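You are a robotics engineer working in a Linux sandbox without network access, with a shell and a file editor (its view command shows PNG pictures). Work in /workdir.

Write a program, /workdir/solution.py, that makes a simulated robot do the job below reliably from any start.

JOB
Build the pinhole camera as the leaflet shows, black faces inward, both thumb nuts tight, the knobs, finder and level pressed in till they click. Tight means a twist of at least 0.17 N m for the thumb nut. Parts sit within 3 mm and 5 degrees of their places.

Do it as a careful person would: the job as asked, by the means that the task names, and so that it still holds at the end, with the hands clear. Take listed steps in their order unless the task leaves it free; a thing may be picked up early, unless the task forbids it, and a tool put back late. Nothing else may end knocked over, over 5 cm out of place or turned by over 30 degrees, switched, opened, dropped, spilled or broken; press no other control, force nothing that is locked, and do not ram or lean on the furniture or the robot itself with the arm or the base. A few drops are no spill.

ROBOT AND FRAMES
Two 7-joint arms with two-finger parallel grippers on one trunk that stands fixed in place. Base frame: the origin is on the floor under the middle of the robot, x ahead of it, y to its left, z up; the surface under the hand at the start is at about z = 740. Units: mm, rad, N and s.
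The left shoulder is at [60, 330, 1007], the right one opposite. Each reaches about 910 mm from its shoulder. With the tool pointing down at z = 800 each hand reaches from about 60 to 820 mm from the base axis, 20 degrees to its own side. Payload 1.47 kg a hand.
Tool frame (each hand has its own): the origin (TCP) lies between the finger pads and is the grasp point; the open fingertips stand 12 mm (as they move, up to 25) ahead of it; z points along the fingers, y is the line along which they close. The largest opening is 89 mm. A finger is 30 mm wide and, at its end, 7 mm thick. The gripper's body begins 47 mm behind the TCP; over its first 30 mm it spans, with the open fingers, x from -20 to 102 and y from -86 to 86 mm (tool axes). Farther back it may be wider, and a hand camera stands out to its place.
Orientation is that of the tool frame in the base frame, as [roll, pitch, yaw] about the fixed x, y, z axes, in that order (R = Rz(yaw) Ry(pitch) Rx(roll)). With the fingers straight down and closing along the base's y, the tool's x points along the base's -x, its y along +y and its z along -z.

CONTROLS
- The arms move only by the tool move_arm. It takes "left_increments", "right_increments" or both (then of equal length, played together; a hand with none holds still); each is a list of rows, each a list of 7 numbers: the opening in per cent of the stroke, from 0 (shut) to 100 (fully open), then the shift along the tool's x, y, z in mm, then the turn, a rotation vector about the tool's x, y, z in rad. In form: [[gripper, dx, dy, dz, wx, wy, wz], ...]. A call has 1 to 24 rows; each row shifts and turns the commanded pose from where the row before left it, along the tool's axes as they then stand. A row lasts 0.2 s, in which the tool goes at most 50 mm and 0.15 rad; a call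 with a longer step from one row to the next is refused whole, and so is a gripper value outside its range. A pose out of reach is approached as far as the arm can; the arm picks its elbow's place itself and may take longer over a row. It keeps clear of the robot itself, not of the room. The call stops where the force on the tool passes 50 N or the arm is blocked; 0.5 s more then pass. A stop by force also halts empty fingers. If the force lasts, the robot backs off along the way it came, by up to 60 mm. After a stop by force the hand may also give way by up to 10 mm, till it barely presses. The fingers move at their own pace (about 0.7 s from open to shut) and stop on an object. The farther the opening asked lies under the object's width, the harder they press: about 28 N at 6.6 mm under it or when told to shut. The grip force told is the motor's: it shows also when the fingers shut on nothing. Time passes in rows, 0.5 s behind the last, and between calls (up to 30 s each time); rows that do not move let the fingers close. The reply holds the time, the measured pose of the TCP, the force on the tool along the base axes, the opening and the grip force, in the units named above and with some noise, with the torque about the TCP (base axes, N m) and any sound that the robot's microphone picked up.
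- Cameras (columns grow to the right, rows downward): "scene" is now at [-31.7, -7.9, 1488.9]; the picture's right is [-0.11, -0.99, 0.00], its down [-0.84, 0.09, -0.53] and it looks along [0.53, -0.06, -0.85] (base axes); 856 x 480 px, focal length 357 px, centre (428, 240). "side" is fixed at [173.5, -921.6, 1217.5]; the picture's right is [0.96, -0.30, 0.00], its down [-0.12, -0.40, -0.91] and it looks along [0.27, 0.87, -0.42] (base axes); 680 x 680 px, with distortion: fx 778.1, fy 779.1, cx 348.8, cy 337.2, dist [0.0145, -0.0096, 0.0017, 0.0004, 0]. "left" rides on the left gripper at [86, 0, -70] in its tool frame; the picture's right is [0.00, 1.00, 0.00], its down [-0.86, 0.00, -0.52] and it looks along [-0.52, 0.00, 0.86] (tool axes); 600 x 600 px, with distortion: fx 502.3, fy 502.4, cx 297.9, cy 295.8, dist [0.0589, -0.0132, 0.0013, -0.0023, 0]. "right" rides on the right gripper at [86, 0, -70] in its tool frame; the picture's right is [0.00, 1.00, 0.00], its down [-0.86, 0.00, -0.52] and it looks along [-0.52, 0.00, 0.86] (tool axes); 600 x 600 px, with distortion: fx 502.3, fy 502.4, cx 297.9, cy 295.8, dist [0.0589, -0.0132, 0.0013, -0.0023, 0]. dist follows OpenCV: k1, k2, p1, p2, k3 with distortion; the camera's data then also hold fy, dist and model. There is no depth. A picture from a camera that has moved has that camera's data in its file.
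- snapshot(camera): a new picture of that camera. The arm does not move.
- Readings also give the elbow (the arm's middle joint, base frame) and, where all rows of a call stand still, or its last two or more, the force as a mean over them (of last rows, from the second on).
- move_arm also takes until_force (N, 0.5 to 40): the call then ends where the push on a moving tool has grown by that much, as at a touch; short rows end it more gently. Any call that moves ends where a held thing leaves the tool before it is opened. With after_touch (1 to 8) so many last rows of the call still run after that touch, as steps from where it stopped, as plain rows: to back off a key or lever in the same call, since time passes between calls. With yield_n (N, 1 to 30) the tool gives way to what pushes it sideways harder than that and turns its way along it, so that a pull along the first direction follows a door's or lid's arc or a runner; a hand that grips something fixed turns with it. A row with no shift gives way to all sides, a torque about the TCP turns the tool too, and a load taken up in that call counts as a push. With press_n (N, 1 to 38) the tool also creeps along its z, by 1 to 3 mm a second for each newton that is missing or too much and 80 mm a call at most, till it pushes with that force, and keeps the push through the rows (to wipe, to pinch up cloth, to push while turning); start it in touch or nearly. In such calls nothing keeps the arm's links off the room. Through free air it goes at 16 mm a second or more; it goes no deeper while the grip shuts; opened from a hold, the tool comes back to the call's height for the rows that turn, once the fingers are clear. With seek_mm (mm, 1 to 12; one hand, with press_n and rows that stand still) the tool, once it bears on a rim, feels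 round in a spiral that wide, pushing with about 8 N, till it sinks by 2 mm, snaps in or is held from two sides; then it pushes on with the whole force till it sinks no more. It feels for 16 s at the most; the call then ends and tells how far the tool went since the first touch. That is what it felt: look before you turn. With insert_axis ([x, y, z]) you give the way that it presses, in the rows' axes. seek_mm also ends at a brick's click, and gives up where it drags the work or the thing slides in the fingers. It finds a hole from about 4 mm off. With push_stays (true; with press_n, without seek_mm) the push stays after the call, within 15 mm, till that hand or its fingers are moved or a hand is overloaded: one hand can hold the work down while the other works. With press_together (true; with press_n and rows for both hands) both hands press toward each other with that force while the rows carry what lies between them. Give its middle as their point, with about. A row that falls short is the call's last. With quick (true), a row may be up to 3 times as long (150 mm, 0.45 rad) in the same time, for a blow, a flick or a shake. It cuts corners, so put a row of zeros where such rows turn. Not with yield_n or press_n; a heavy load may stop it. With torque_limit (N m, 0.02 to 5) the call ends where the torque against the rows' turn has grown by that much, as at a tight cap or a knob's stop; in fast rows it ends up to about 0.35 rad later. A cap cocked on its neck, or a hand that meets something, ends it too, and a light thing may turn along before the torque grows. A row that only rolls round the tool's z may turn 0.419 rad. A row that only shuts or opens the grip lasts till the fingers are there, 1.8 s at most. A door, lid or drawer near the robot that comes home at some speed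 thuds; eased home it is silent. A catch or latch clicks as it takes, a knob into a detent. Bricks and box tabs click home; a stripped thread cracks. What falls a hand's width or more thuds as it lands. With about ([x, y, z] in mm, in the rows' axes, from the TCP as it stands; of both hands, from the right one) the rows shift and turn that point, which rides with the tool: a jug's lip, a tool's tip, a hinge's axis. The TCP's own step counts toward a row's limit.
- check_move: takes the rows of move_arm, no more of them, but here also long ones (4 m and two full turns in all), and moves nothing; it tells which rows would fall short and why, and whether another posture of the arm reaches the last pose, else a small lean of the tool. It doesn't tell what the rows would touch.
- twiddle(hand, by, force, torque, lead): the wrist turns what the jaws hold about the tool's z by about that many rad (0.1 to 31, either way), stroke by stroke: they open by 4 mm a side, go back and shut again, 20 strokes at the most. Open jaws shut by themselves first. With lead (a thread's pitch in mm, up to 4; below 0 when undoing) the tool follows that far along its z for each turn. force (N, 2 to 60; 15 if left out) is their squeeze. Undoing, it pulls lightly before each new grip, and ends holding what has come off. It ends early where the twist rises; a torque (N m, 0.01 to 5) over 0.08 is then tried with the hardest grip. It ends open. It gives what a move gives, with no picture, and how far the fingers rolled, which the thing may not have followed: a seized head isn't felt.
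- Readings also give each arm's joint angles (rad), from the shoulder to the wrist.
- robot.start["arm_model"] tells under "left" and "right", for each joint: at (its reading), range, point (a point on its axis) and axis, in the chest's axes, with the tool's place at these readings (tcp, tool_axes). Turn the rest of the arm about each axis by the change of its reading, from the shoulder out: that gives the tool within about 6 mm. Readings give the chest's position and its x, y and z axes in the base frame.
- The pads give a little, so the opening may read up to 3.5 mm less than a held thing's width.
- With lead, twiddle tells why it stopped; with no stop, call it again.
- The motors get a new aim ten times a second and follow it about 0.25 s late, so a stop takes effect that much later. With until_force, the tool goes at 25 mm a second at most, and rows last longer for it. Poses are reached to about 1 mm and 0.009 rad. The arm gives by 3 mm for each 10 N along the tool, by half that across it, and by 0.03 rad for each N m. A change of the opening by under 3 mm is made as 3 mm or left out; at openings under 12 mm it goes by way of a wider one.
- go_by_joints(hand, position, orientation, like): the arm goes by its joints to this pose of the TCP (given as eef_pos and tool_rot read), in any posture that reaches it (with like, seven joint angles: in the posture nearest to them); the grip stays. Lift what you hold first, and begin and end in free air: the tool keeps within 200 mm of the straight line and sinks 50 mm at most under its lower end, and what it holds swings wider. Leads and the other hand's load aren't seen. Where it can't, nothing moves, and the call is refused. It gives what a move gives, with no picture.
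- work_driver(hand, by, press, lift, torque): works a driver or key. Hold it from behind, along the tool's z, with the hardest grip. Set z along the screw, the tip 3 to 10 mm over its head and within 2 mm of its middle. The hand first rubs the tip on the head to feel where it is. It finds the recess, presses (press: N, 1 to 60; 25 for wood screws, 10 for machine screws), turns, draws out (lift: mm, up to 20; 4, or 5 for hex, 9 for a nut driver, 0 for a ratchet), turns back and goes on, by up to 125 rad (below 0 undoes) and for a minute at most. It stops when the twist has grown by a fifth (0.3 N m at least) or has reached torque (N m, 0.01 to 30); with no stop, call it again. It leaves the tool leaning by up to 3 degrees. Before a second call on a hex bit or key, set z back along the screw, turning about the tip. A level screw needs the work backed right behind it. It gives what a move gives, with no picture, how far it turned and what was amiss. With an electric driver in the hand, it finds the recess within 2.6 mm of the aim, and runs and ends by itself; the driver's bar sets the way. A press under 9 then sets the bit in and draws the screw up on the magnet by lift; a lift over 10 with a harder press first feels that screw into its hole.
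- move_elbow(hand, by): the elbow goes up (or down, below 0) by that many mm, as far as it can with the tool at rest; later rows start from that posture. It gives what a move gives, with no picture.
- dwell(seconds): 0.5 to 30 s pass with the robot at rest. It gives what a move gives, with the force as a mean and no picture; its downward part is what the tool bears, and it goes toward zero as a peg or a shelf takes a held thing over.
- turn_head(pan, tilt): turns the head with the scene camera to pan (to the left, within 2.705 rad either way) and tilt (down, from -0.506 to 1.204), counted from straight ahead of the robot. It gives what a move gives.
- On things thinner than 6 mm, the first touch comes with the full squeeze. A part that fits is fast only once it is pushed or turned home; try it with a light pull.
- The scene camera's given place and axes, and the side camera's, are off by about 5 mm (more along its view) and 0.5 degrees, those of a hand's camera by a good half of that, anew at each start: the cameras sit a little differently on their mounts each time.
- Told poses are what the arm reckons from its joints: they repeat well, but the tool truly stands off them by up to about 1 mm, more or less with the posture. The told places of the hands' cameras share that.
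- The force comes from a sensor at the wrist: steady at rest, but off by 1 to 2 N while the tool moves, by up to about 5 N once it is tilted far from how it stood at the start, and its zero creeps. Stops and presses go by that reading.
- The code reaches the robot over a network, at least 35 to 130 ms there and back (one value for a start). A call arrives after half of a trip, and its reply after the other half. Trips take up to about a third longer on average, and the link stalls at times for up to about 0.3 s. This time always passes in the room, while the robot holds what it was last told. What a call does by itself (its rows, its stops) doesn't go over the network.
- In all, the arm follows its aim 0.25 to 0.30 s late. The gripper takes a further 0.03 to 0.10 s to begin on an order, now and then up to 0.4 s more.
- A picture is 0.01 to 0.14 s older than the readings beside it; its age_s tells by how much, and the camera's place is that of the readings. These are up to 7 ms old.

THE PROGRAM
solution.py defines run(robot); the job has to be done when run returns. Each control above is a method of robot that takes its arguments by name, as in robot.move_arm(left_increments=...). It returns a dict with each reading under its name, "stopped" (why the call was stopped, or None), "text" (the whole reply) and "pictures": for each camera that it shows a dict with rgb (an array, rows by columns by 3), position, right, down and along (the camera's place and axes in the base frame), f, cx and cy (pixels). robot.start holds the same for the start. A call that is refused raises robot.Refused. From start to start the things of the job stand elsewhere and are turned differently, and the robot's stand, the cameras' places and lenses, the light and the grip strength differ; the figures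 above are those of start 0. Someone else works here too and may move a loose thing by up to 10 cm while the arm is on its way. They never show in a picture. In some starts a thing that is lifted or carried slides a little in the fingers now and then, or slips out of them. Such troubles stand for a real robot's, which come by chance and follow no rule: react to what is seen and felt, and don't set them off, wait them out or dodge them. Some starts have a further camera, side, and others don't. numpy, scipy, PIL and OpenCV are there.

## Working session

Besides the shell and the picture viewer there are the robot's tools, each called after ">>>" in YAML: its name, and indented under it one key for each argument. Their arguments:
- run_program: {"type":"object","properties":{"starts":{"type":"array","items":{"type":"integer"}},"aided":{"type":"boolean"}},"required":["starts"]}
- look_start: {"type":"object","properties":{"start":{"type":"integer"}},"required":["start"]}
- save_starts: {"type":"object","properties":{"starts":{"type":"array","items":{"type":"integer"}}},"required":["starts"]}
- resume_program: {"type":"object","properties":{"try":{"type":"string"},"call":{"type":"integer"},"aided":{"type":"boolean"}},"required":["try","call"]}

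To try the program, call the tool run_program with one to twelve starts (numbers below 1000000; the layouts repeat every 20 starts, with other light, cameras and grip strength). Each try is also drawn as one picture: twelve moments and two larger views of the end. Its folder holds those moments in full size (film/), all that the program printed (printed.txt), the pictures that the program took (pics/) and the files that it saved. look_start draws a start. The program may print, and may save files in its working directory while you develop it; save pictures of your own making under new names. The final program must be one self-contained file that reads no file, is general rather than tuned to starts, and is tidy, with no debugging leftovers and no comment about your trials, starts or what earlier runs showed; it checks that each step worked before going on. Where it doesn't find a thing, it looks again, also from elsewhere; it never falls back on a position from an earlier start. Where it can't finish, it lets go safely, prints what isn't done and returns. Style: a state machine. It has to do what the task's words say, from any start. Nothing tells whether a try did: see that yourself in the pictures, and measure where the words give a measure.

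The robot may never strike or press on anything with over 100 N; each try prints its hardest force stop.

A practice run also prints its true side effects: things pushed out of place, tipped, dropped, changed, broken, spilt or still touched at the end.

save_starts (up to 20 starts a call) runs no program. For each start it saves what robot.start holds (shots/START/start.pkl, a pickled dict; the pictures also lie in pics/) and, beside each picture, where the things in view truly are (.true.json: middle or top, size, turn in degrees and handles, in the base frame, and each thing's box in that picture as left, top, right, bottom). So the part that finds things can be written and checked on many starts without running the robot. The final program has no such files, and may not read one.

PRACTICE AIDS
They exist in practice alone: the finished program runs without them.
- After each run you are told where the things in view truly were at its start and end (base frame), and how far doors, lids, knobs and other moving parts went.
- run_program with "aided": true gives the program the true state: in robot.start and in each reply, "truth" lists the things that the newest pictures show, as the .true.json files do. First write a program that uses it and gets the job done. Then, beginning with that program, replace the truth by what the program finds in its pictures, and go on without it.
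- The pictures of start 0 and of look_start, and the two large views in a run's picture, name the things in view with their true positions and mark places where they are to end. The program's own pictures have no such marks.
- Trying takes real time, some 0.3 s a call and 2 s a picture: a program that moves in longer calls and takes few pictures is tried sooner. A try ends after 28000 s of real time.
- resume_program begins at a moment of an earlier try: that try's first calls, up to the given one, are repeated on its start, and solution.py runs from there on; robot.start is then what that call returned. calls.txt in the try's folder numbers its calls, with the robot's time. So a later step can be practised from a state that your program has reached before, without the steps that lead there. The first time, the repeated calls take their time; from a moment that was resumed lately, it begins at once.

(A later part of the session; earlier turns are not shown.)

```bash
cd /workdir/dev; cat p06_arm.py p07_route.py p08_bench.py
```

```text
# ---------------------------------------------------------------- arms

STROKE = 88.8
DOWN = np.diag([-1.0, 1.0, -1.0])


class Trouble(Exception):
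    """Something did not go as it should."""


def tip_at(gap):
    """How far the fingertips stand ahead of the TCP at an opening."""
    lean = (35.465 - (STROKE - gap) / 2) / 55
    return 55 * math.sqrt(1 - lean * lean) - 30.04


@functools.lru_cache(maxsize=64)
def hand_balls(gap):
    """The hand at an opening as balls in the tool frame: middles and radii."""
    balls = []
    for back, side in itertools.product((0, 2.5, 5, 8, 12, 16, 21, 27, 34, 42), BOTH):
        wide = min(16.0, 12 + 0.8 * back)
        thick = float(np.interp(back, (0, 12, 20, 45), (7, 8.5, 15, 26)))
        rim = [(x, y) for x in np.linspace(-wide, wide, 9) for y in (0, thick)]
        rim += [(k * wide, y * thick) for k in BOTH for y in (0.33, 0.67)]
        balls += [(x, side * (gap / 2 + y), tip_at(gap) - back, 0) for x, y in rim]
    balls += [(0, y * (gap / 2 + 24), -66, 20) for y in np.linspace(-1, 1, 7)]
    balls += [(0, k * (gap / 2 + 22), tip_at(gap) - 58, 18) for k in BOTH]
    balls += [(84, k * 10, -70, 22) for k in BOTH] + [(0, k * 20, -105, 42) for k in BOTH]
    balls += [(55, 0, -100, 24), (0, 0, -150, 46), (0, 0, -200, 50), (0, 0, -245, 55)]
    balls = np.array(balls)
    return balls[:, :3], balls[:, 3]


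@functools.lru_cache(maxsize=64)
def finger_shape(gap):
    """What the fingers hide from the hand's own camera."""
    tip = tip_at(gap) + 1.2
    layers = ((0, 14, 8.5), (14, 40, 17), (40, 70, 42))
    return Shape([box(35, (k * (gap / 2 - 1.6), k * (gap / 2 + thick)), (tip - far, tip - near), "black")
                  for k in BOTH for near, far, thick in layers], step=50)


def between(A, B, count):
    """Poses at even steps from A, which is left out, to B."""
    swing = rotvec(A[:3, :3].T @ B[:3, :3])
    return [pose(A[:3, 3] + t * (B[:3, 3] - A[:3, 3]), A[:3, :3] @ rot(t * swing))
            for t in np.arange(1, count + 1) / count]


def raised(T, by):
    return shift(z=by) @ T


class Chain:
    """An arm's kinematics, from the robot's own model of its joints."""

    def __init__(self, model, chest):
        self.at, self.limits = np.array(model["at"]), np.array(model["range"])
        self.points = apply(chest, model["point"])
        self.axes = unit(np.array(model["axis"]) @ chest[:3, :3].T)
        self.tool = chest @ pose(model["tcp"], Rotation.from_matrix(
            np.array(model["tool_axes"]).T).as_matrix())
        self.skews = np.array([cross(axis, np.eye(3)).T for axis in self.axes])

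    def forward(self, Q):
        """For rows of joint angles: the tool's poses, and each joint's point and axis."""
        T = np.tile(np.eye(4), (len(Q), 1, 1))
        step, points, axes = T.copy(), [], []
        for point, axis, K, angle in zip(self.points, self.axes, self.skews, (Q - self.at).T):
            points.append(T[:, :3, :3] @ point + T[:, :3, 3])
            axes.append(T[:, :3, :3] @ axis)
            angle = angle[:, None, None]
            step[:, :3, :3] = np.eye(3) + np.sin(angle) * K + (1 - np.cos(angle)) * (K @ K)
            step[:, :3, 3] = point - step[:, :3, :3] @ point
            T = T @ step
        return T @ self.tool, np.stack(points, 1), np.stack(axes, 1)

    def room(self, Q):
        return np.minimum(Q - self.limits[:, 0], self.limits[:, 1] - Q)

    def solve(self, goals, seed):
        """Joint angles for each goal and how awkward they are (inf where it isn't reached)."""
        goals = np.asarray(goals)
        Q = np.tile(seed, (len(goals), 1))
        for _ in range(24):
            T, points, axes = self.forward(Q)
            z = T[:, :3, 2]
            miss = np.hstack([(goals[:, :3, 3] - T[:, :3, 3]) / 300, goals[:, :3, 2] - z])
            ease = np.clip(self.room(Q) / 0.3, 0.15, 1)
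            J = ease[..., None] * np.concatenate([cross(axes, T[:, None, :3, 3] - points) / 300,
                                                  cross(axes, z[:, None])], 2)
            step = ease * (J @ np.linalg.solve(J.transpose(0, 2, 1) @ J + 5e-4 * np.eye(6),
                                               miss[..., None]))[..., 0]
            step /= np.maximum(np.abs(step).max(1, keepdims=True) / 0.25, 1)
            Q = np.clip(Q + step, self.limits[:, 0] + 0.03, self.limits[:, 1] - 0.03)
        T, _, axes = self.forward(Q)
        x, goal_x = T[:, :3, 0], goals[:, :3, 0]
        Q[:, 6] = wrap(Q[:, 6] + np.arctan2((cross(x, goal_x) * axes[:, 6]).sum(1), (x * goal_x).sum(1)))
        room = self.room(Q)
        elbow = np.linalg.norm(points[:, 5] - points[:, 0], axis=1)
        strain = (6 * np.maximum(0.5 - room[:, 6], 0) + 6 * np.maximum(0.45 - Q[:, 5], 0)
                  + 0.05 * np.maximum(elbow - 615, 0) + 2 * np.maximum(np.abs(Q[:, 4]) - 1.3, 0))
        reached = (np.abs(miss).max(1) < 2e-3) & (room[:, 6] > 0.08)
        return Q, np.where(reached, strain, np.inf)

    def forearm(self, q):
        """Balls along the wrist and the forearm."""
        points = self.forward(q[None])[1][0]
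        share = np.linspace(0, 0.8, 5)[:, None]
        return points[5] + share * (points[3] - points[5]), np.full(5, 58.0)


class Arm:
    """One arm with its hand and camera.

    T is the measured pose and aim the commanded one. mount is the camera's pose in the tool frame;
    load is the shape in the fingers, load_width wide, with its pose in that frame.
    """

    def __init__(self, rig, hand):
        start = rig.robot.start
        self.rig, self.hand, self.side = rig, hand, 1 if hand == "left" else -1
        chest = pose(start["chest position"], np.array(start["chest axes"]).T)
        self.chain = Chain(start["arm_model"][hand], chest)
        self.read(start)
        self.aim, self.grip, self.parked = self.T, 100.0, False
        self.load, self.load_width = None, 0.0
        self.mount = inv(self.T) @ View(start["pictures"][hand]).T

    def read(self, reply):
        def reading(name):
            return np.array(reply[f"{self.hand}_{name}"], float)

        self.T = pose(reading("eef_pos"), Rotation.from_euler("xyz", reading("tool_rot")).as_matrix())
        self.q, self.force = reading("joint angles"), reading("ft_force")
        self.gap = float(reading("finger_gap"))

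    def rows(self, path, stride, swing):
        rows, here = [], self.aim
        for goal in path:
            far, angle = apart(here, goal)
            for T in between(here, goal, math.ceil(max(far / stride, angle / swing) - 1e-4)):
                step, here = inv(here) @ T, T
                rows.append([self.grip, *step[:3, 3].tolist(), *rotvec(step).tolist()])
        return rows

    def call(self, name, **arguments):
        """Runs a control that leaves the commanded pose about where the tool ends."""
        reply, self.parked = self.rig.call(name, **arguments), False
        turned = apart(self.aim, self.T)[1] > 0.015
        self.aim = self.T if turned else pose(self.T[:3, 3], self.aim[:3, :3])
        if self.load and self.gap < self.load_width - 1.6:
            self.load = None
            raise Trouble("the part has slipped out of the fingers")
        return reply

    def play(self, rows, **options):
        return self.call("move_arm", **{self.hand + "_increments": rows}, **options)

    def follow(self, path, stride=46.0, swing=0.145, rest=0, **options):
        """Moves through the poses of path; tells whether it came to the end unstopped."""
        still = [[self.grip] + [0.0] * 6]
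        rows = self.rows(path, stride, swing) + still * rest or still
        calls = math.ceil(len(rows) / 24)
        for part in np.array_split(np.array(rows), calls):
            if self.play(part.tolist(), **options)["stopped"]:
                return False
        far, angle = apart(path[-1], self.T)
        if far < 2.5 and angle < 0.02:
            self.aim = path[-1]
        return far < 6 and angle < 0.05

    def reaches(self, path):
        """Asks the robot whether the arm can follow a path from where it is."""
        rows = self.rows(path, 1e3, 2.0) or [[self.grip] + [0.0] * 6]
        try:
            reply = self.rig.robot.check_move(**{self.hand + "_increments": rows})
        except self.rig.robot.Refused:
            return False
        return not any("fall short" in key for key in reply)

    def settle(self, goal, point=(0, 0, 0), within=0.55):
        """Brings the tool to goal, most exactly at a point that is given in the tool frame."""
        for _ in range(4):
            miss = apply(goal, point) - apply(self.T, point)
            swing = rotvec(goal[:3, :3] @ self.T[:3, :3].T)
            swing = np.where(np.abs(swing) > 0.0058, swing, 0)
            if np.abs(miss).max() < within and not swing.any():
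                return
            R = rot(swing)
            miss -= (R - np.eye(3)) @ self.T[:3, :3] @ point
            aim = pose(self.aim[:3, 3] + np.round(miss), R @ self.aim[:3, :3])
            self.follow([aim], stride=10, swing=0.05, rest=1)

    def set_gap(self, gap):
        aim, self.grip = self.aim, min(100.0, max(0.0, 100 * gap / STROKE))
        self.play([[self.grip] + [0.0] * 6])
        self.aim = aim

    def viewpoint(self, target, far, heading, lean=0.0):
        """The tool's pose for the camera to see target. The camera stands out from the hand toward
        heading; with no lean it looks straight down, and with a lean it looks back at the hand's side."""
        camera = pose(target) @ turn(z=heading - QUARTER) @ turn(x=math.pi - lean) @ shift(z=-far)
        return camera @ inv(self.mount)

    def look(self):
        view = View(self.rig.robot.snapshot(camera=self.hand)["pictures"][self.hand])
        view.T, view.tool = self.T @ self.mount, self.T
        view.blinds = [(finger_shape(round(self.gap)), view.tool)]
        return view

    def balls(self):
        """The hand, as it is about to be opened, and its load as balls in the tool frame."""
        points, radii = hand_balls(round(max(self.gap, self.grip * STROKE / 100)))
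        few = (radii > 0) | (np.arange(len(radii)) % 3 == 0)
        held = apply(self.load[1], self.load[0].points[::4]) if self.load else np.zeros((0, 3))
        return np.vstack([points[few], held]), np.concatenate([radii[few], np.zeros(len(held))])


class Rig:
    """The robot, with the newest readings of both arms and whether a click has been heard."""

    def __init__(self, robot):
        self.robot, self.clicked = robot, False
        self.arms = [Arm(self, hand) for hand in HANDS]

    def call(self, name, **arguments):
        reply = getattr(self.robot, name)(**arguments)
        for arm in self.arms:
            arm.read(reply)
        self.clicked |= any(sound in str(reply.get("heard")) for sound in ("snap", "click"))
        return reply


# ---------------------------------------------------------------- free space

class Obstacles:
    """Solids (shape, pose), with a box about each for a quick first test."""

    def __init__(self, solids):
        self.solids = list(solids)
        self.middles = np.array([apply(T, shape.middle) for shape, T in self.solids]).reshape(-1, 3)
        self.halves = np.array([np.abs(T[:3, :3]) @ (shape.hi - shape.middle)
                                for shape, T in self.solids]).reshape(-1, 3)

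    def room(self, points, radii, enough=20.0):
        """The least room between balls and the solids, counted up to enough."""
        lo, hi = (points - radii[:, None]).min(0) - enough, (points + radii[:, None]).max(0) + enough
        least = enough
        for k in np.flatnonzero(((self.middles + self.halves > lo) & (self.middles - self.halves < hi)).all(1)):
            shape, T = self.solids[k]
            local = (points - T[:3, 3]) @ T[:3, :3]
            x, y, z = (np.abs(local - shape.middle) - (shape.hi - shape.middle)).T
            near = np.maximum(np.maximum(x, y), z) - radii < least
            if near.any():
                least = min(least, float((shape.distance(local[near]) - radii[near]).min()))
        return least


def swept(poses, points, radii):
    """Balls of the tool frame at each of the poses."""
    return np.vstack([apply(T, points) for T in poses]), np.tile(radii, len(poses))


def is_free(poses, balls, obstacles, margin=14.0):
    points, radii = swept(poses, *balls)
    return (points[:, 2] - radii).min() >= TABLE + margin and obstacles.room(points, radii, margin) >= margin


def cleared(T, balls, obstacles):
    """A pose raised till the hand is well clear of everything."""
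    for lift in range(0, 250, 10):
        if is_free([raised(T, lift)], balls, obstacles, 15.0):
            return raised(T, lift)
    return raised(T, 150)


def swing(chain, start, q0, goal):
    """Poses from start to goal that turn the tool as the joints can, and the joints' last angles."""
    Q, strain = chain.solve([goal], q0)
    if not np.isfinite(strain[0]):
        return [], q0
    count = int(max(apart(start, goal)[0] / 70, np.abs(Q[0] - q0).max() / 0.35)) + 1
    shares = np.arange(1, count)[:, None] / count
    turns = chain.forward(q0 + shares * (Q[0] - q0))[0][:, :3, :3]
    places = start[:3, 3] + shares * (goal - start)[:3, 3]
    return [start] + [pose(p, R) for p, R in zip(places, turns)] + [goal], Q[0]


def routes(arm, goal, obstacles):
    """Paths up, across and down to goal that keep clear of obstacles, the lowest first."""
    balls = arm.balls()
    start, end = (cleared(T, balls, obstacles) for T in (arm.aim, goal))
    straight = swing(arm.chain, start, arm.q, end)[0]
    arch = np.sin(np.linspace(0, math.pi, len(straight)))
    for pull, lift in sorted(itertools.product((0, 120), range(0, 300, 20)), key=sum) if straight else ():
        level = min(start[2, 3], end[2, 3]) + lift
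        path = [shift(-pull * share, 0, max(level - T[2, 3], 0)) @ T for share, T in zip(arch, straight)]
        if is_free(path[:1] + [T for A, B in zip(path, path[1:]) for T in between(A, B, 3)], balls, obstacles):
            yield path + [goal]


# ---------------------------------------------------------------- what is on the table

LOOSE = ("front panel", "end block", "film roll", "finder", "level", "thumb nut", "knob")
SMALL = ("finder", "level", "thumb nut", "knob")
FOUND, SURE = 0.65, 0.9


def level(T):
    """A pose set flat on the table."""
    return pose((T[0, 3], T[1, 3], TABLE), rot((0, 0, yaw_of(T))))


def loaded(holder):
    """A holder together with the parts that are always in it."""
    parts = [(KINDS[name].shape, slot) for name, slot in SLOTS[holder.name] if name not in LOOSE]
    return Kind(holder.name, joined([(holder.shape, np.eye(4))] + parts), "pine")


@functools.lru_cache(maxsize=8)
def assembled(steps, with_base=True):
    """The parts of some steps on their seats, as one shape in the base's frame."""
    parts = [(KINDS[STEPS[step][0]].shape, STEPS[step][1]) for step in steps]
    return joined([(KINDS["base"].shape, np.eye(4))] * with_base + parts)


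def spun_like(kind, T, model):
    """A round part's pose T, spun about its axis to be most like another."""
    if kind.spin:
        return T
    x = T[:3, :3].T @ model[:3, 0]
    return T @ turn(z=math.atan2(x[1], x[0]))


class Thing:
    def __init__(self, kind, T):
        self.kind, self.T, self.slotted = kind, T, False

    @property
    def solid(self):
        return self.kind.shape, self.T

    @property
    def middle(self):
        return apply(self.T, self.kind.shape.middle)


class Bench:
    """The table, the loose things on it and the camera as far as it is built."""

    def __init__(self):
        self.table, self.things, self.clutter, self.built = None, [], [], []
        self.mistakes = []

    @property
    def base(self):
        return self.named("base")[0]

    def build(self, step):
        """Notes that a step is done: from now on its part belongs to the base."""
        self.built.append(step)
        self.base.kind = Kind("base", assembled(tuple(self.built)), "walnut black pine")

    def named(self, *names):
        return [thing for thing in self.things if thing.kind.name in names]

    def solids(self, *without):
        return [thing.solid for thing in self.things if thing not in without] + self.clutter

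    def floor(self, places):
        """The height of the table, a holder or the camera's top at places (x, y)."""
        z = np.full(np.shape(places)[:-1], TABLE)
        tops = [(holder.T, holder.kind.shape.hi) for holder in self.named(*SLOTS)]
        if self.named("base"):
            closed = any(STEPS[step][0] == "top plate" for step in self.built)
            tops.append((self.base.T, (90, 28, LID) if closed else (90, 40, DECK)))
        for T, top in tops:
            z = z + top[2] * (np.abs((places - T[:2, 3]) @ T[:2, :2]) < top[:2]).all(-1)
        return z

    def read(self, view, *without):
        return Reading(view, self.table, self.solids(*without))

    def finds(self, kind, readings, places, keep=3, without=()):
        """What is found of a kind at places, the best first."""
        found = []
        for place in places:
            near = [r for r in readings if r.view.within(r.view.project(place), -kind.shape.radius)]
            if near:
                found.append(best_of([Find(kind, T, near, self.solids(*without), odd=odd)
                                      for T, odd in search(kind, near, place, self.floor, keep)]))
        distinct = []
        for find in sorted(found, key=lambda find: -find.merit):
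            room = np.sort(kind.shape.hi - kind.shape.lo)[1] * 0.7
            if find.merit > FOUND and all(norm(find.middle - other.middle) > room for other in distinct):
                distinct.append(find)
        return distinct

    def add(self, kind, T, readings):
        self.things.append(Thing(kind, T))
        for reading in readings:
            reading.cover(kind.shape, T, grow=1.0)
        return self.things[-1]

    def missing(self, name):
        wanted = sum(part == name for step, (part, _) in enumerate(STEPS) if step not in self.built)
        return (wanted if KINDS[name].jaws else 1) - len(self.named(name))

    def seek(self, name, readings):
        """Adds the things of a kind that aren't known yet, as far as the readings show them."""
        kind, count = KINDS[name], self.missing(name)
        if count > 0:
            sought = loaded(kind) if name in SLOTS else kind
            finds = self.finds(sought, readings, seeds(kind, readings, count + 3 + len(self.mistakes)))
            for find in finds:
                find.merit -= 0.35 * sum(kind is other and norm(find.middle - place) < 25
                                         for other, place in self.mistakes)
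            for find in sorted(finds, key=lambda find: -find.merit)[:count]:
                if find.merit > FOUND:
                    note("seek", name, find.middle, find.T[2, 2], find.merit, find.purity, find.support)  #D
                    thing = self.add(kind, find.T, readings)
                    if name in SLOTS:
                        self.unpack(thing, readings)

    def refind(self, thing, views, thorough):
        """Finds a known thing again in close views; if thorough, however it lies and is turned."""
        kind, shape, others, view = thing.kind, thing.kind.shape, self.solids(thing), views[0]
        readings, near = [self.read(each, thing) for each in views], near_to(others, shape, thing.T)
        middle = thing.middle + nudge(shape, thing.T, readings[0], 8, 9)
        middle = view.on_level(view.project(middle), thing.middle[2])
        finds = [Find(kind, T, readings, others) for T in (thing.T, snap(shape, thing.T, view, 10, near))]
        finds.append(Find(kind, pose(middle - thing.middle) @ thing.T, readings, others, odd=True))
        if thorough and not thing.slotted:
            finds += self.finds(kind, readings, [middle], 10, (thing,))
        best = best_of(finds)
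        if thorough and best.support < 0.75 and not thing.slotted:
            leaning = best_of([Find(kind, find.T, readings, others, lean=0.2) for find in (best, finds[-1])])
            note("leaning", best.support, leaning.support, apart(best.T, leaning.T))  #D
            best = leaning if leaning.support > best.support + 0.12 else best
        if thorough and (kind.spin == 1 or abs(best.T[2, 2]) < 0.9 and not kind.ends_alike):
            centre = apply(best.T, shape.centroid)
            about = snap(shape, pose(centre) @ turn(z=math.pi) @ pose(-centre) @ best.T, view, 6, near)
            best = told_apart(best, Find(kind, about, readings, others), views, near)
        self.doubt = best  #D
        return best if best.merit > SURE or best.support > (0.38 if thing.slotted else 0.7) else None

    def unpack(self, holder, readings):
        """Adds the parts in a holder's slots."""
        slots = [(KINDS[name], slot) for name, slot in SLOTS[holder.kind.name]]
        holder.T = max((level(holder.T), level(holder.T) @ turn(z=math.pi)), key=lambda T: sum(
            total_score(kind.shape, [T @ slot], readings)[0, 0] for kind, slot in slots))
        for kind, slot in slots:
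            find = Find(kind, holder.T @ slot, readings, [holder.solid])
            if kind.name not in LOOSE or find.purity > -0.3 and find.support > 0.45:
                self.add(kind, holder.T @ slot, readings).slotted = True

    def survey(self, views, head, names):
        """Reads pictures from above, and one from the head, for the kinds named."""
        readings = [Reading(view) for view in views + [head]]
        if self.table is None:
            self.table = table_outline(readings)
        for reading in readings:
            reading.keep_to(self.table)
            for shape, T in self.solids():
                reading.cover(shape, T, grow=1.0)
        close = readings[:-1]
        for name in names:
            if name == SMALL[0] and not self.clutter:
                self.mark_clutter(readings)
            known = len(self.things)
            self.seek(name, readings if name == "leaflet" else close)
            for thing in self.things[known:]:
                readings[-1].cover(*thing.solid, grow=10.0)

    def mark_clutter(self, readings):
        for reading in readings:
            for place, radius in clutter_in(reading):
                if all(shape.distance(apply(inv(T), (*place, TABLE + 5))[None])[0] > 25
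                       for shape, T in self.solids()):
                    shape = Shape([cyl(2 * min(radius, 60), (0, 100), "print")], step=30)
                    self.clutter.append((shape, shift(*place, TABLE)))
        for reading, solid in itertools.product(readings, self.clutter):
            reading.cover(*solid, VOID)
```

```bash
cd /workdir/dev; cat p09_plan.py p10_cell.py
```

```text
# ---------------------------------------------------------------- planning a pick and a place

BACK_OFF, ROOMY, STEEPEST = 45.0, 5.0, math.radians(62)
GAZE = turn(y=-0.545)


class Grasp:
    """The tool's pose G in a part's frame when the jaws are shut on its width. The grasps of a
    family differ only by a shift."""

    def __init__(self, G, width, cost, family):
        self.G, self.width, self.cost, self.family = G, width, cost, family


@functools.lru_cache(maxsize=None)
def grasps(kind):
    found, tried, itself = [], set(), Obstacles([(kind.shape, np.eye(4))])
    for jaw in kind.jaws:
        y, u = np.eye(3)[jaw.axis], np.eye(3)[1 - jaw.axis]
        faces = np.array([a * u + z * UP for u0, u1, z0, z1 in jaw.faces
                          for a in np.arange(u0 + 0.5, u1) for z in np.arange(z0 + 0.5, z1)])
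        points, radii = hand_balls(round(jaw.width + 4))
        reach, angles = tip_at(jaw.width), np.radians(range(-150 if kind.spin == 1 else 0, 151, 15))
        for (a, height), angle, depth in itertools.product(jaw.aims, angles, (2, 4, 6.5, 9, 12, 16, 21)):
            z = math.sin(angle) * u - math.cos(angle) * UP
            G = pose(a * u + height * UP + (depth - reach) * z, np.column_stack([cross(y, z), y, z]))
            cell = (jaw, angle, *np.round(G[:3, 3] / 1.5))
            if cell in tried:
                continue
            tried.add(cell)
            local = apply(inv(G), faces)
            back = reach - local[:, 2]
            held = local[(back > 0.5) & (back < 34) & (np.abs(local[:, 0]) < np.minimum(14, 11 + 0.8 * back))]
            span = math.sqrt(held.var(0).sum()) if len(held) > 8 else 0.0
            if span > 1.6 and itself.room(apply(G, points), radii, 1.0) > 0.6:
                lever = norm(cross(kind.shape.middle - G[:3, 3], z))
                deep = reach - held[:, 2].min()
                cost = jaw.cost + 4 / min(span, 6) + 8 / deep + 0.02 * (lever + deep + max(deep - 20, 0))
                found += [Grasp(G @ turn(z=roll), jaw.width, cost, (jaw.axis, angle, roll))
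                          for roll in (0, math.pi)]
    return found


def tilts(tools):
    return np.arccos(np.clip(-tools[..., 2, 2], -1, 1))


def room_for(poses, gap, obstacles, enough=ROOMY):
    """The least room that the hand has at poses."""
    points, radii = swept(poses, *hand_balls(round(gap)))
    floor = (points[:, 2] - radii).min() - TABLE
    return floor if floor < 0 else min(3 * floor - 1.5, obstacles.room(points, radii, enough))


def backed(tool, *distances):
    return [tool @ shift(z=-distance) for distance in distances]


class Site:
    """Where a part is taken or let go: its pose, the tool's, the opening, and how much too high."""

    def __init__(self, part, tool, gap, early):
        self.part, self.tool, self.gap, self.early = part, tool, gap, early


def opening(tool, width, obstacles):
    """Ways to come at a part: the opening, no height, and the cost of the tightness."""
    shut = room_for([tool], width, obstacles)
    for spare, cost in ((16, 0.0), (10, 0.4), (6, 1.2)):
        gap = min(max(width + spare, 13), STROKE)
        room = shut if shut < 1 else min(shut, room_for(backed(tool, 0, 12, 26, BACK_OFF), gap, obstacles))
        if room >= 1:
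            yield gap, 0.0, cost + 2.5 * (1 / room - 1 / ROOMY)


def letting_go(tool, width, obstacles, fall):
    """Ways to let a part go: the opening, the height over its seat, and their cost."""
    gap = max(width + 6, 13)
    for early in np.linspace(0, fall, 1 + math.ceil(fall / 2)):
        high = raised(tool, early)
        room = room_for([high], width, obstacles)
        if room >= 0.9:
            room = min(room, room_for([raised(high, 12), raised(high, 30)], width, obstacles),
                       room_for(backed(high, 0, 12, 30), gap, obstacles))
        if room >= 0.9:
            yield gap, early, 0.15 * early + 2 * (1 / room - 1 / ROOMY)
            if room > 2.5:
                return


class Sites:
    """The poses that a part has, or may get if a fall is given, and how the arms can serve them."""

    def __init__(self, poses, solids, fall=None, costs=0.0, steepest=STEEPEST):
        self.poses, self.obstacles, self.fall, self.costs = np.array(poses), Obstacles(solids), fall, costs
        self.steepest, self.strains, self.ways = steepest, {}, {}

    def leaning(self, grasp):
        tools = self.poses @ grasp.G
        askew = np.abs(tools[:, 2, 1])
        fair = (tilts(tools) < self.steepest) & (askew < 0.3)
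        flat = np.maximum(tilts(tools @ GAZE) - 0.8, 0) * (self.fall is not None)
        return np.where(fair, 2.5 * tilts(tools) ** 2 + 4 * flat ** 2 + 6 * askew + self.costs, np.inf)

    def strain(self, arm, grasp):
        """For each pose, how awkward the arm stands; the same for all grasps of a family."""
        if (arm, grasp.family) not in self.strains:
            self.strains[arm, grasp.family] = costs = self.leaning(grasp)
            fair = np.flatnonzero(np.isfinite(costs))
            tools = self.poses[fair] @ grasp.G
            Q, strain = arm.chain.solve(np.concatenate([tools, raised(tools, 90)]), arm.q)
            for k, q, cost in zip(fair, Q, strain.reshape(2, -1).max(0)):
                free = np.isfinite(cost) and self.obstacles.room(*arm.chain.forearm(q)) > 10
                costs[k] += cost + 0.1 * abs(q[6] - arm.q[6]) if free else np.inf
        return self.strains[arm, grasp.family]

    def way(self, grasp, k):
        if (grasp, k) not in self.ways:
            tool = self.poses[k] @ grasp.G
            ways = (opening(tool, grasp.width, self.obstacles) if self.fall is None
                    else letting_go(tool, grasp.width, self.obstacles, self.fall))
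            self.ways[grasp, k] = min(((cost, Site(self.poses[k], tool, gap, early)) for gap, early, cost in ways),
                                      key=lambda way: way[0], default=(np.inf, None))
        return self.ways[grasp, k]

    def best(self, arm, grasp):
        """The cheapest site for an arm and a grasp, after its cost."""
        strain, best = self.strain(arm, grasp), (np.inf, None)
        for k in np.argsort(strain):
            if strain[k] >= best[0] - 0.1:
                break
            cost, site = self.way(grasp, k)
            best = (cost + strain[k], site) if cost + strain[k] < best[0] else best
        return best


class Plan:
    def __init__(self, arm, grasp, pick, place, cost):
        self.arm, self.grasp, self.pick, self.place, self.cost = arm, grasp, pick, place, cost
        self.sort = arm, grasp.family, *np.round(pick.tool[:3, 0]), *np.round(place.tool[:3, 0])


def plans(kind, picks, places, arms):
    """Ways to take a part from one of picks to one of places, the cheapest first.

    arms maps each arm to the cost of using it.
    """
    bounds = [(grasp.cost + extra + picks.strain(arm, grasp).min() + places.strain(arm, grasp).min(), arm, grasp)
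              for grasp in grasps(kind) if np.isfinite(picks.leaning(grasp).min() + places.leaning(grasp).min())
              for arm, extra in arms.items()]
    waiting = []
    for bound, arm, grasp in sorted(bounds, key=lambda item: item[0]) + [(np.inf, None, None)]:
        waiting.sort(key=lambda plan: plan.cost)
        while waiting and waiting[0].cost < bound + 0.3:
            yield waiting.pop(0)
        if not np.isfinite(bound):
            return
        first, pick = picks.best(arm, grasp)
        second, place = places.best(arm, grasp) if pick else (np.inf, None)
        if place:
            waiting.append(Plan(arm, grasp, pick, place, grasp.cost + arms[arm] + first + second))


def squared(kind, T):
    """A round part's pose spun about its axis so that its y is level."""
    if kind.spin or abs(T[2, 2]) > 0.995:
        return T
    return T @ turn(z=math.atan2(T[2, 1], T[2, 0]))


def alike(kind, T):
    return [squared(kind, T) @ likeness for likeness in kind.likenesses()]


def free_spots(kind, bench, solids):
    """Three places on the table with room for a part, the handiest first, each with its cost."""
    places = np.array([(x, y, TABLE + 10) for x, y in grid(range(280, 700, 20), range(-460, 461, 20))])
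    room = np.min([shape.distance(apply(inv(T), places)) for shape, T in solids]
                  + [margin_in(bench.table, places[:, :2])], 0) - kind.shape.radius
    worth = np.minimum(room, 50) - 0.08 * np.linalg.norm((places[:, :2] - (470, 0)) * (1.5, 0.6), axis=1)
    spots = []
    for k in np.argsort(-worth):
        if len(spots) < 3 and all(norm(places[k] - spot) > 90 for spot, _ in spots):
            spots.append((places[k], 0.03 * (worth.max() - worth[k])))
    return spots


def stages(thing, bench):
    """Free places on the table where a part may be put down to be taken anew."""
    kind, solids = thing.kind, bench.solids(thing)
    obstacles, poses, costs = Obstacles(solids), [], []
    for (spot, cost), rest, yaw in grid(free_spots(kind, bench, solids), kind.stands, np.arange(12) * math.pi / 6):
        spins = (0, math.pi) if kind.spin != 1 and abs(rest[2, 2]) < 0.5 else (0,)
        for R in (rot(yaw * UP) @ rest @ rot(spin * UP) for spin in spins):
            T = pose((*(spot - R @ kind.shape.middle)[:2], TABLE + kind.shape.lowest(R)), R)
            points = apply(T, kind.shape.points[::3])
            if obstacles.room(points, np.zeros(len(points))) > 12:
                poses.append(T)
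                costs.append(cost)
    return Sites(np.reshape(poses, (-1, 4, 4)), solids, 5.0 if kind.name in ("level", "thumb nut") else 1.0, np.array(costs))
# ---------------------------------------------------------------- moving and looking

@functools.lru_cache(maxsize=None)
def blanket(height):
    """A layer over the whole table that stands for things whose places aren't known."""
    return Shape([box(1000, 1600, (0, height), "print")], step=500), shift(500, 0, TABLE)


class Cell:
    """The robot at its bench."""

    def __init__(self, robot):
        self.robot, self.rig, self.bench = robot, Rig(robot), Bench()
        self.arms, self.surveyed = self.rig.arms, False

    def obstacles(self, height=75):
        return Obstacles(self.bench.solids() + [blanket(height if self.surveyed else 105)])

    def make_room(self, arm):
        for other in self.arms:
            if other is not arm and not other.parked:
                self.park(other)

    def move(self, arm, goal):
        """Moves an arm to goal, over whatever is in the way; tells whether there was a route."""
        for path in itertools.islice(routes(arm, goal, self.obstacles()), 0, 9, 2):
            if len(path) < 24 and arm.reaches(path):
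                if not arm.follow(path, rest=1):
                    raise Trouble(f"the {arm.hand} arm was stopped on its way")
                return True
        note("no route", arm.hand, goal[:3, 3])  #D
        return False

    def travel(self, arm, goal):
        self.make_room(arm)
        return self.move(arm, goal)

    def park(self, arm):
        """Takes an arm up and aside, where its camera sees its half of the table."""
        for heading in (0, 0.8, -0.8):
            if self.move(arm, arm.viewpoint((480, arm.side * 390, TABLE), 540, heading)):
                break
        arm.parked = True

    def withdraw(self, arm):
        """Draws an empty hand back along its fingers and up."""
        back = arm.aim @ shift(z=-20)
        arm.follow([back, cleared(back, arm.balls(), self.obstacles())], stride=15)

    def within_reach(self, plan):
        """Asks the robot whether the arm can go through a plan."""
        arm, path = plan.arm, []
        here, q = arm.aim, arm.q
        for site in (plan.pick, plan.place):
            above = raised(site.tool, 90)
            leg, q = swing(arm.chain, here, q, above)
            if not leg:
                return False
            path, here = path + leg[2:-1:2] + [above, site.tool, above], above
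        self.make_room(arm)
        return len(path) < 24 and arm.reaches(path[:-1])

    def plumb(self, arm, place, gap):
        """A handy pose of the tool at a place, with the fingers straight down."""
        tools = [pose(place, self.bench.base.T[:3, :3] @ rot(k * math.pi / 4 * UP) @ DOWN) for k in range(8)]
        Q, costs = arm.chain.solve(tools, arm.q)
        obstacles = Obstacles(self.bench.solids())
        costs += 0.3 * np.abs(Q[:, 6] - arm.q[6]) - [room_for([tool], gap, obstacles, 3.0) for tool in tools]
        return tools[costs.argmin()]

    def head_view(self):
        return View(self.robot.snapshot(camera="scene")["pictures"]["scene"])

    def view_of(self, arm, target, far, leans=(0.3, 0.54, 0.1), heading=None, without=(), unlike=()):
        """A picture of a point from a pose that the arm gets to easily, or None. The line of sight
        may be hidden by the things without, and is to differ from those of the views unlike."""
        outward = math.atan2(target[1] - arm.side * 330, target[0] - 60)
        choices = grid((far, far + 60, far + 140), np.arange(-5, 7) * math.pi / 6, leans)
        tools = np.array([arm.viewpoint(target, *choice) for choice in choices])
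        Q, costs = arm.chain.solve(tools, arm.q)
        for k, (distance, bearing, lean) in enumerate(choices):
            costs[k] += (distance - far) / 30 + 0.4 * leans.index(lean) + (
                0.3 * abs(Q[k, 6] - arm.q[6]) if heading is None else 2 * abs(wrap(bearing - outward - heading)))
            costs[k] += sum(8 * max(0.0, 0.9 - angle_between((tools[k] @ arm.mount)[:3, 3] - target, view.eye - target))
                            for view in unlike)
        obstacles, balls, tries = self.obstacles(40), arm.balls(), 0
        for k in np.argsort(costs)[:np.isfinite(costs).sum()]:
            eye = (tools[k] @ arm.mount)[:3, 3]
            hidden = any(shape.cast(apply(inv(T), eye), (target - eye)[None] @ T[:3, :3], 4.0)[0][0] < 0.9
                         for shape, T in self.bench.solids(*without))
            if not hidden and is_free([tools[k]], balls, obstacles):
                if self.travel(arm, tools[k]):
                    return arm.look()
                tries += 1
                if tries == 4:
                    break
        return None

    def look_for(self, names, first=None):
        """Looks over the table, patch by patch, as long as things of the kinds named are missing."""
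        places = grid((380, 620), (0, 320, -320))
        if first is not None:
            places = [first[:2]] + sorted(places, key=lambda place: norm(place - first[:2]))
        for x, y in places:
            if all(self.bench.missing(name) <= 0 for name in names):
                return
            arms = sorted(self.arms, key=lambda arm: 150 * arm.parked - arm.side * y)
            views = (self.view_of(arm, np.array([x, y, TABLE]), 360, (0.1, 0.3), 0, self.bench.things) for arm in arms)
            for view in itertools.islice(filter(None, views), 1):
                if view.sees(self.bench.base.middle[None])[0]:
                    self.locate_base(view)
                readings = [self.bench.read(view)]
                for name in names:
                    self.bench.seek(name, readings)
                show("search", view, [t.solid for t in self.bench.named(*names)] + [self.bench.base.solid])  #D

    def calibrate(self, arm):
        """Measures how an arm's camera sits, from views of the base, and finds the base exactly."""
        base = self.bench.base
        target = base.T[:3, 3] + 35 * UP
        views = [self.view_of(arm, target, far, (lean,), heading, (base,)) for heading, lean, far in
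                 ((0, 0.1, 260), (1.9, 0.54, 240), (0, 0.7, 240), (-1.9, 0.54, 240))]
        views = [view for view in views if view]
        readings, results = [Reading(view) for view in views], []
        for T in (base.T, base.T @ turn(z=math.pi)) if len(views) > 1 else ():
            for _ in range(2):
                for view in views:
                    view.T = view.tool @ arm.mount
                offsets = [-nudge(base.kind.shape, level(T), reading) for reading in readings]
                mount, T, share = calibrate(base.kind.shape, level(T), views, arm.mount, offsets)
            results.append((share, mount, T))
        share, mount, T = max(results, key=lambda result: result[0], default=(0, None, None))
        note("calibrate", arm.hand, len(views), [r[0] for r in results])  #D
        if share < 0.62:
            raise Trouble("the base can't be made out")
        arm.mount, base.T = mount, level(T)

    def locate_base(self, view, others=()):
        """Fits the camera, as far as it is built, to a view; tells whether it was seen."""
        base = self.bench.base
        shape, others = base.kind.shape, list(others) + self.bench.solids(base)

        def fitted(T, loose):
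            freedom = (loose, loose, 0.02, 0.0002, 0.0002, 0.01 * loose)
            return fit(shape, level(T), [view], freedom, others=near_to(others, shape, T), reaches=COARSE[1:])[:2]

        T, share = fitted(base.T, 1.2)
        note("base", (T - base.T)[:3, 3], wrap(yaw_of(T) - yaw_of(base.T)) * 57.3, share)  #D
        if share < 0.55:
            starts = [snap(shape, base.T @ turn(z=yaw), view, 12, others) for yaw in (0, -0.05, 0.05)]
            if share < 0.4:
                reading = Reading(view, self.bench.table, others)
                finds = self.bench.finds(base.kind, [reading], seeds(base.kind, [reading], 3) + [base.middle], 3, (base,))
                starts += [min((find.T, find.T @ turn(z=math.pi)), key=lambda T: apart(T, base.T)[1]) for find in finds[:2]]
            moved, better = max((fitted(start, 4.0) for start in starts), key=lambda result: result[1])
            note("base moved?", (moved - base.T)[:3, 3], better)  #D
            if better > max(share + 0.1, 0.5):
                T, share = moved, better
        if share > 0.35:
            base.T = level(T)
        return share > 0.35

    def find_base(self, arm):
        """Looks for the base from higher up, and comes back to the height that the hand had."""
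        here = arm.aim
        for lift in (90, 180):
            if arm.reaches([raised(here, lift)]) and arm.follow([raised(here, lift)], stride=30, rest=1):
                if self.locate_base(arm.look(), [(arm.load[0], arm.T @ arm.load[1])]):
                    arm.follow([cleared(here, arm.balls(), self.obstacles())], stride=30)
                    return
        raise Trouble("the camera isn't made out")

    def locate_host(self, view, names, others):
        """The base's frame as the built parts named have it, which may sit a little off."""
        bench = self.bench
        if not names:
            return bench.base.T
        host = assembled(tuple(step for step in bench.built if STEPS[step][0] in names), False)
        rest = assembled(tuple(step for step in bench.built if STEPS[step][0] not in names))
        T, share, _ = fit(host, bench.base.T, [view], (0.4, 0.4, 0.02, 0.0002, 0.0002, 0.004), bench.base.T[:3, :3],
                          others=[(rest, bench.base.T), *others])
        note("host", (inv(bench.base.T) @ T)[:3, 3], wrap(yaw_of(T) - yaw_of(bench.base.T)) * 57.3, share)  #D
        return level(T)

    def fit_load(self, arm, view, H, loose=False):
        """Fits the pose H of the part in the fingers to a view; returns the pose and its support."""
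        shape, axes, about = arm.load[0], view.tool[:3, :3], apply(view.tool, (0, 0, 12))
        T, others = view.tool @ H, [self.bench.base.solid]
        if loose:
            turns = (twist(np.array([0, 0, 0, 0, pitch, 0]), axes, about) for pitch in (0, -0.08, 0.08, -0.2, 0.2))
            starts = [T] + [snap(shape, swung @ T, view, 12, others, axes.T[::2]) for swung in turns]
            results = [fit(shape, T, [view], (2, 0.3, 2, 0.002, 0.05, 0.002), axes, about, others, COARSE[1:])
                       for T in starts]
        else:
            results = [fit(shape, T, [view], (0.6, 0.25, 0.1, 0.002, 0.003, 0.002), axes, about, others)]
        T, share, _ = max(results, key=lambda result: result[1] - 0.004 * apart(result[0], view.tool @ H)[0])
        D = inv(view.tool) @ T @ inv(H)  #D
        note("loose" if loose else "load", D[:3, 3], rotvec(D)[1] * 57.3, share)  #D
        return inv(view.tool) @ T, share

    def measure_load(self, arm, view):
        """Looks whether the part has slid in the fingers, and if so makes sure against another
        background."""
        shape, H = arm.load
        (held, share), (slid, better) = (self.fit_load(arm, view, H, loose) for loose in (False, True))
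        if better > share + 0.04 and np.abs(apply(slid, shape.points) - apply(held, shape.points)).max() > 2:
            show("slid", view, [(shape, view.tool @ slid), (shape, view.tool @ held)])  #D
            here, obstacles = arm.aim, Obstacles(self.bench.solids())
            up = cleared(here, arm.balls(), self.obstacles())
            asides = [pose(60 * k * self.bench.base.T[:3, 1]) @ up for k in BOTH]
            asides.sort(key=lambda T: T[:3, 3] @ -view.T[:3, 2])
            aside = next((T for T in asides if is_free([T], arm.balls(), obstacles) and arm.reaches([up, T])), up)
            arm.follow([up, aside], stride=20, rest=1)
            view = arm.look()
            arm.follow([up, here], stride=20, rest=1)
            (held, share), (slid, better) = (self.fit_load(arm, view, T) for T in (held, slid))
            show("slid2", view, [(shape, view.tool @ slid), (shape, view.tool @ held)])  #D
            if better > share + 0.03:
                note("SLID")  #D
                held = slid
        arm.load = shape, held

    def hold_down(self, arm, point, worker):
        """Sets the shut fingertips on a point and bears down, leaning away from the other hand,
        which is to spin about its z at the pose worker. Tells whether there was a way."""
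        tips, radii = hand_balls(0)
        away = math.atan2(*(point - worker[:3, 3])[1::-1])
        tools = []
        for lean, bearing, spin in grid((0.3, 0.45, 0.6), (0, -0.6, 0.6), np.arange(4) * QUARTER):
            T = turn(z=away + bearing) @ turn(y=lean) @ turn(z=spin) @ pose(rotation=DOWN)
            points = apply(T, tips[radii == 0])
            tools.append(pose(point - points[points[:, 2] < points[:, 2].min() + 0.5].mean(0)) @ T)
        sweep = Shape([cyl(216, (-160, -45), "print"), cyl(130, (-400, 25), "print")], step=200)
        Q, costs = arm.chain.solve(tools, arm.q)
        obstacles = Obstacles(self.bench.solids())
        for k, tool in enumerate(tools):
            room = Obstacles([(sweep, worker)]).room(apply(tool, tips), radii, 60.0)
            free = room > 20 and room_for([raised(tool, 4)], 0, obstacles) > 2
            costs[k] += tilts(tool) + 0.1 * abs(Q[k, 6] - arm.q[6]) - room / 20 if free else np.inf
        arm.grip = 0.0
        for k in np.argsort(costs)[:min(np.isfinite(costs).sum(), 8)]:
            if self.move(arm, raised(tools[k], 22)) and arm.reaches([raised(tools[k], -4)]):
                arm.follow([raised(tools[k], lift) for lift in (16, 11, 7, 4, 2, 0, -2, -4)], until_force=4)
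                arm.play([[0.0] * 7] * 5, press_n=10, push_stays=True)
                note("held down", arm.hand, tilts(tools[k]) * 57.3, (arm.T - tools[k])[:3, 3], arm.force)  #D
                return True
        return False
```

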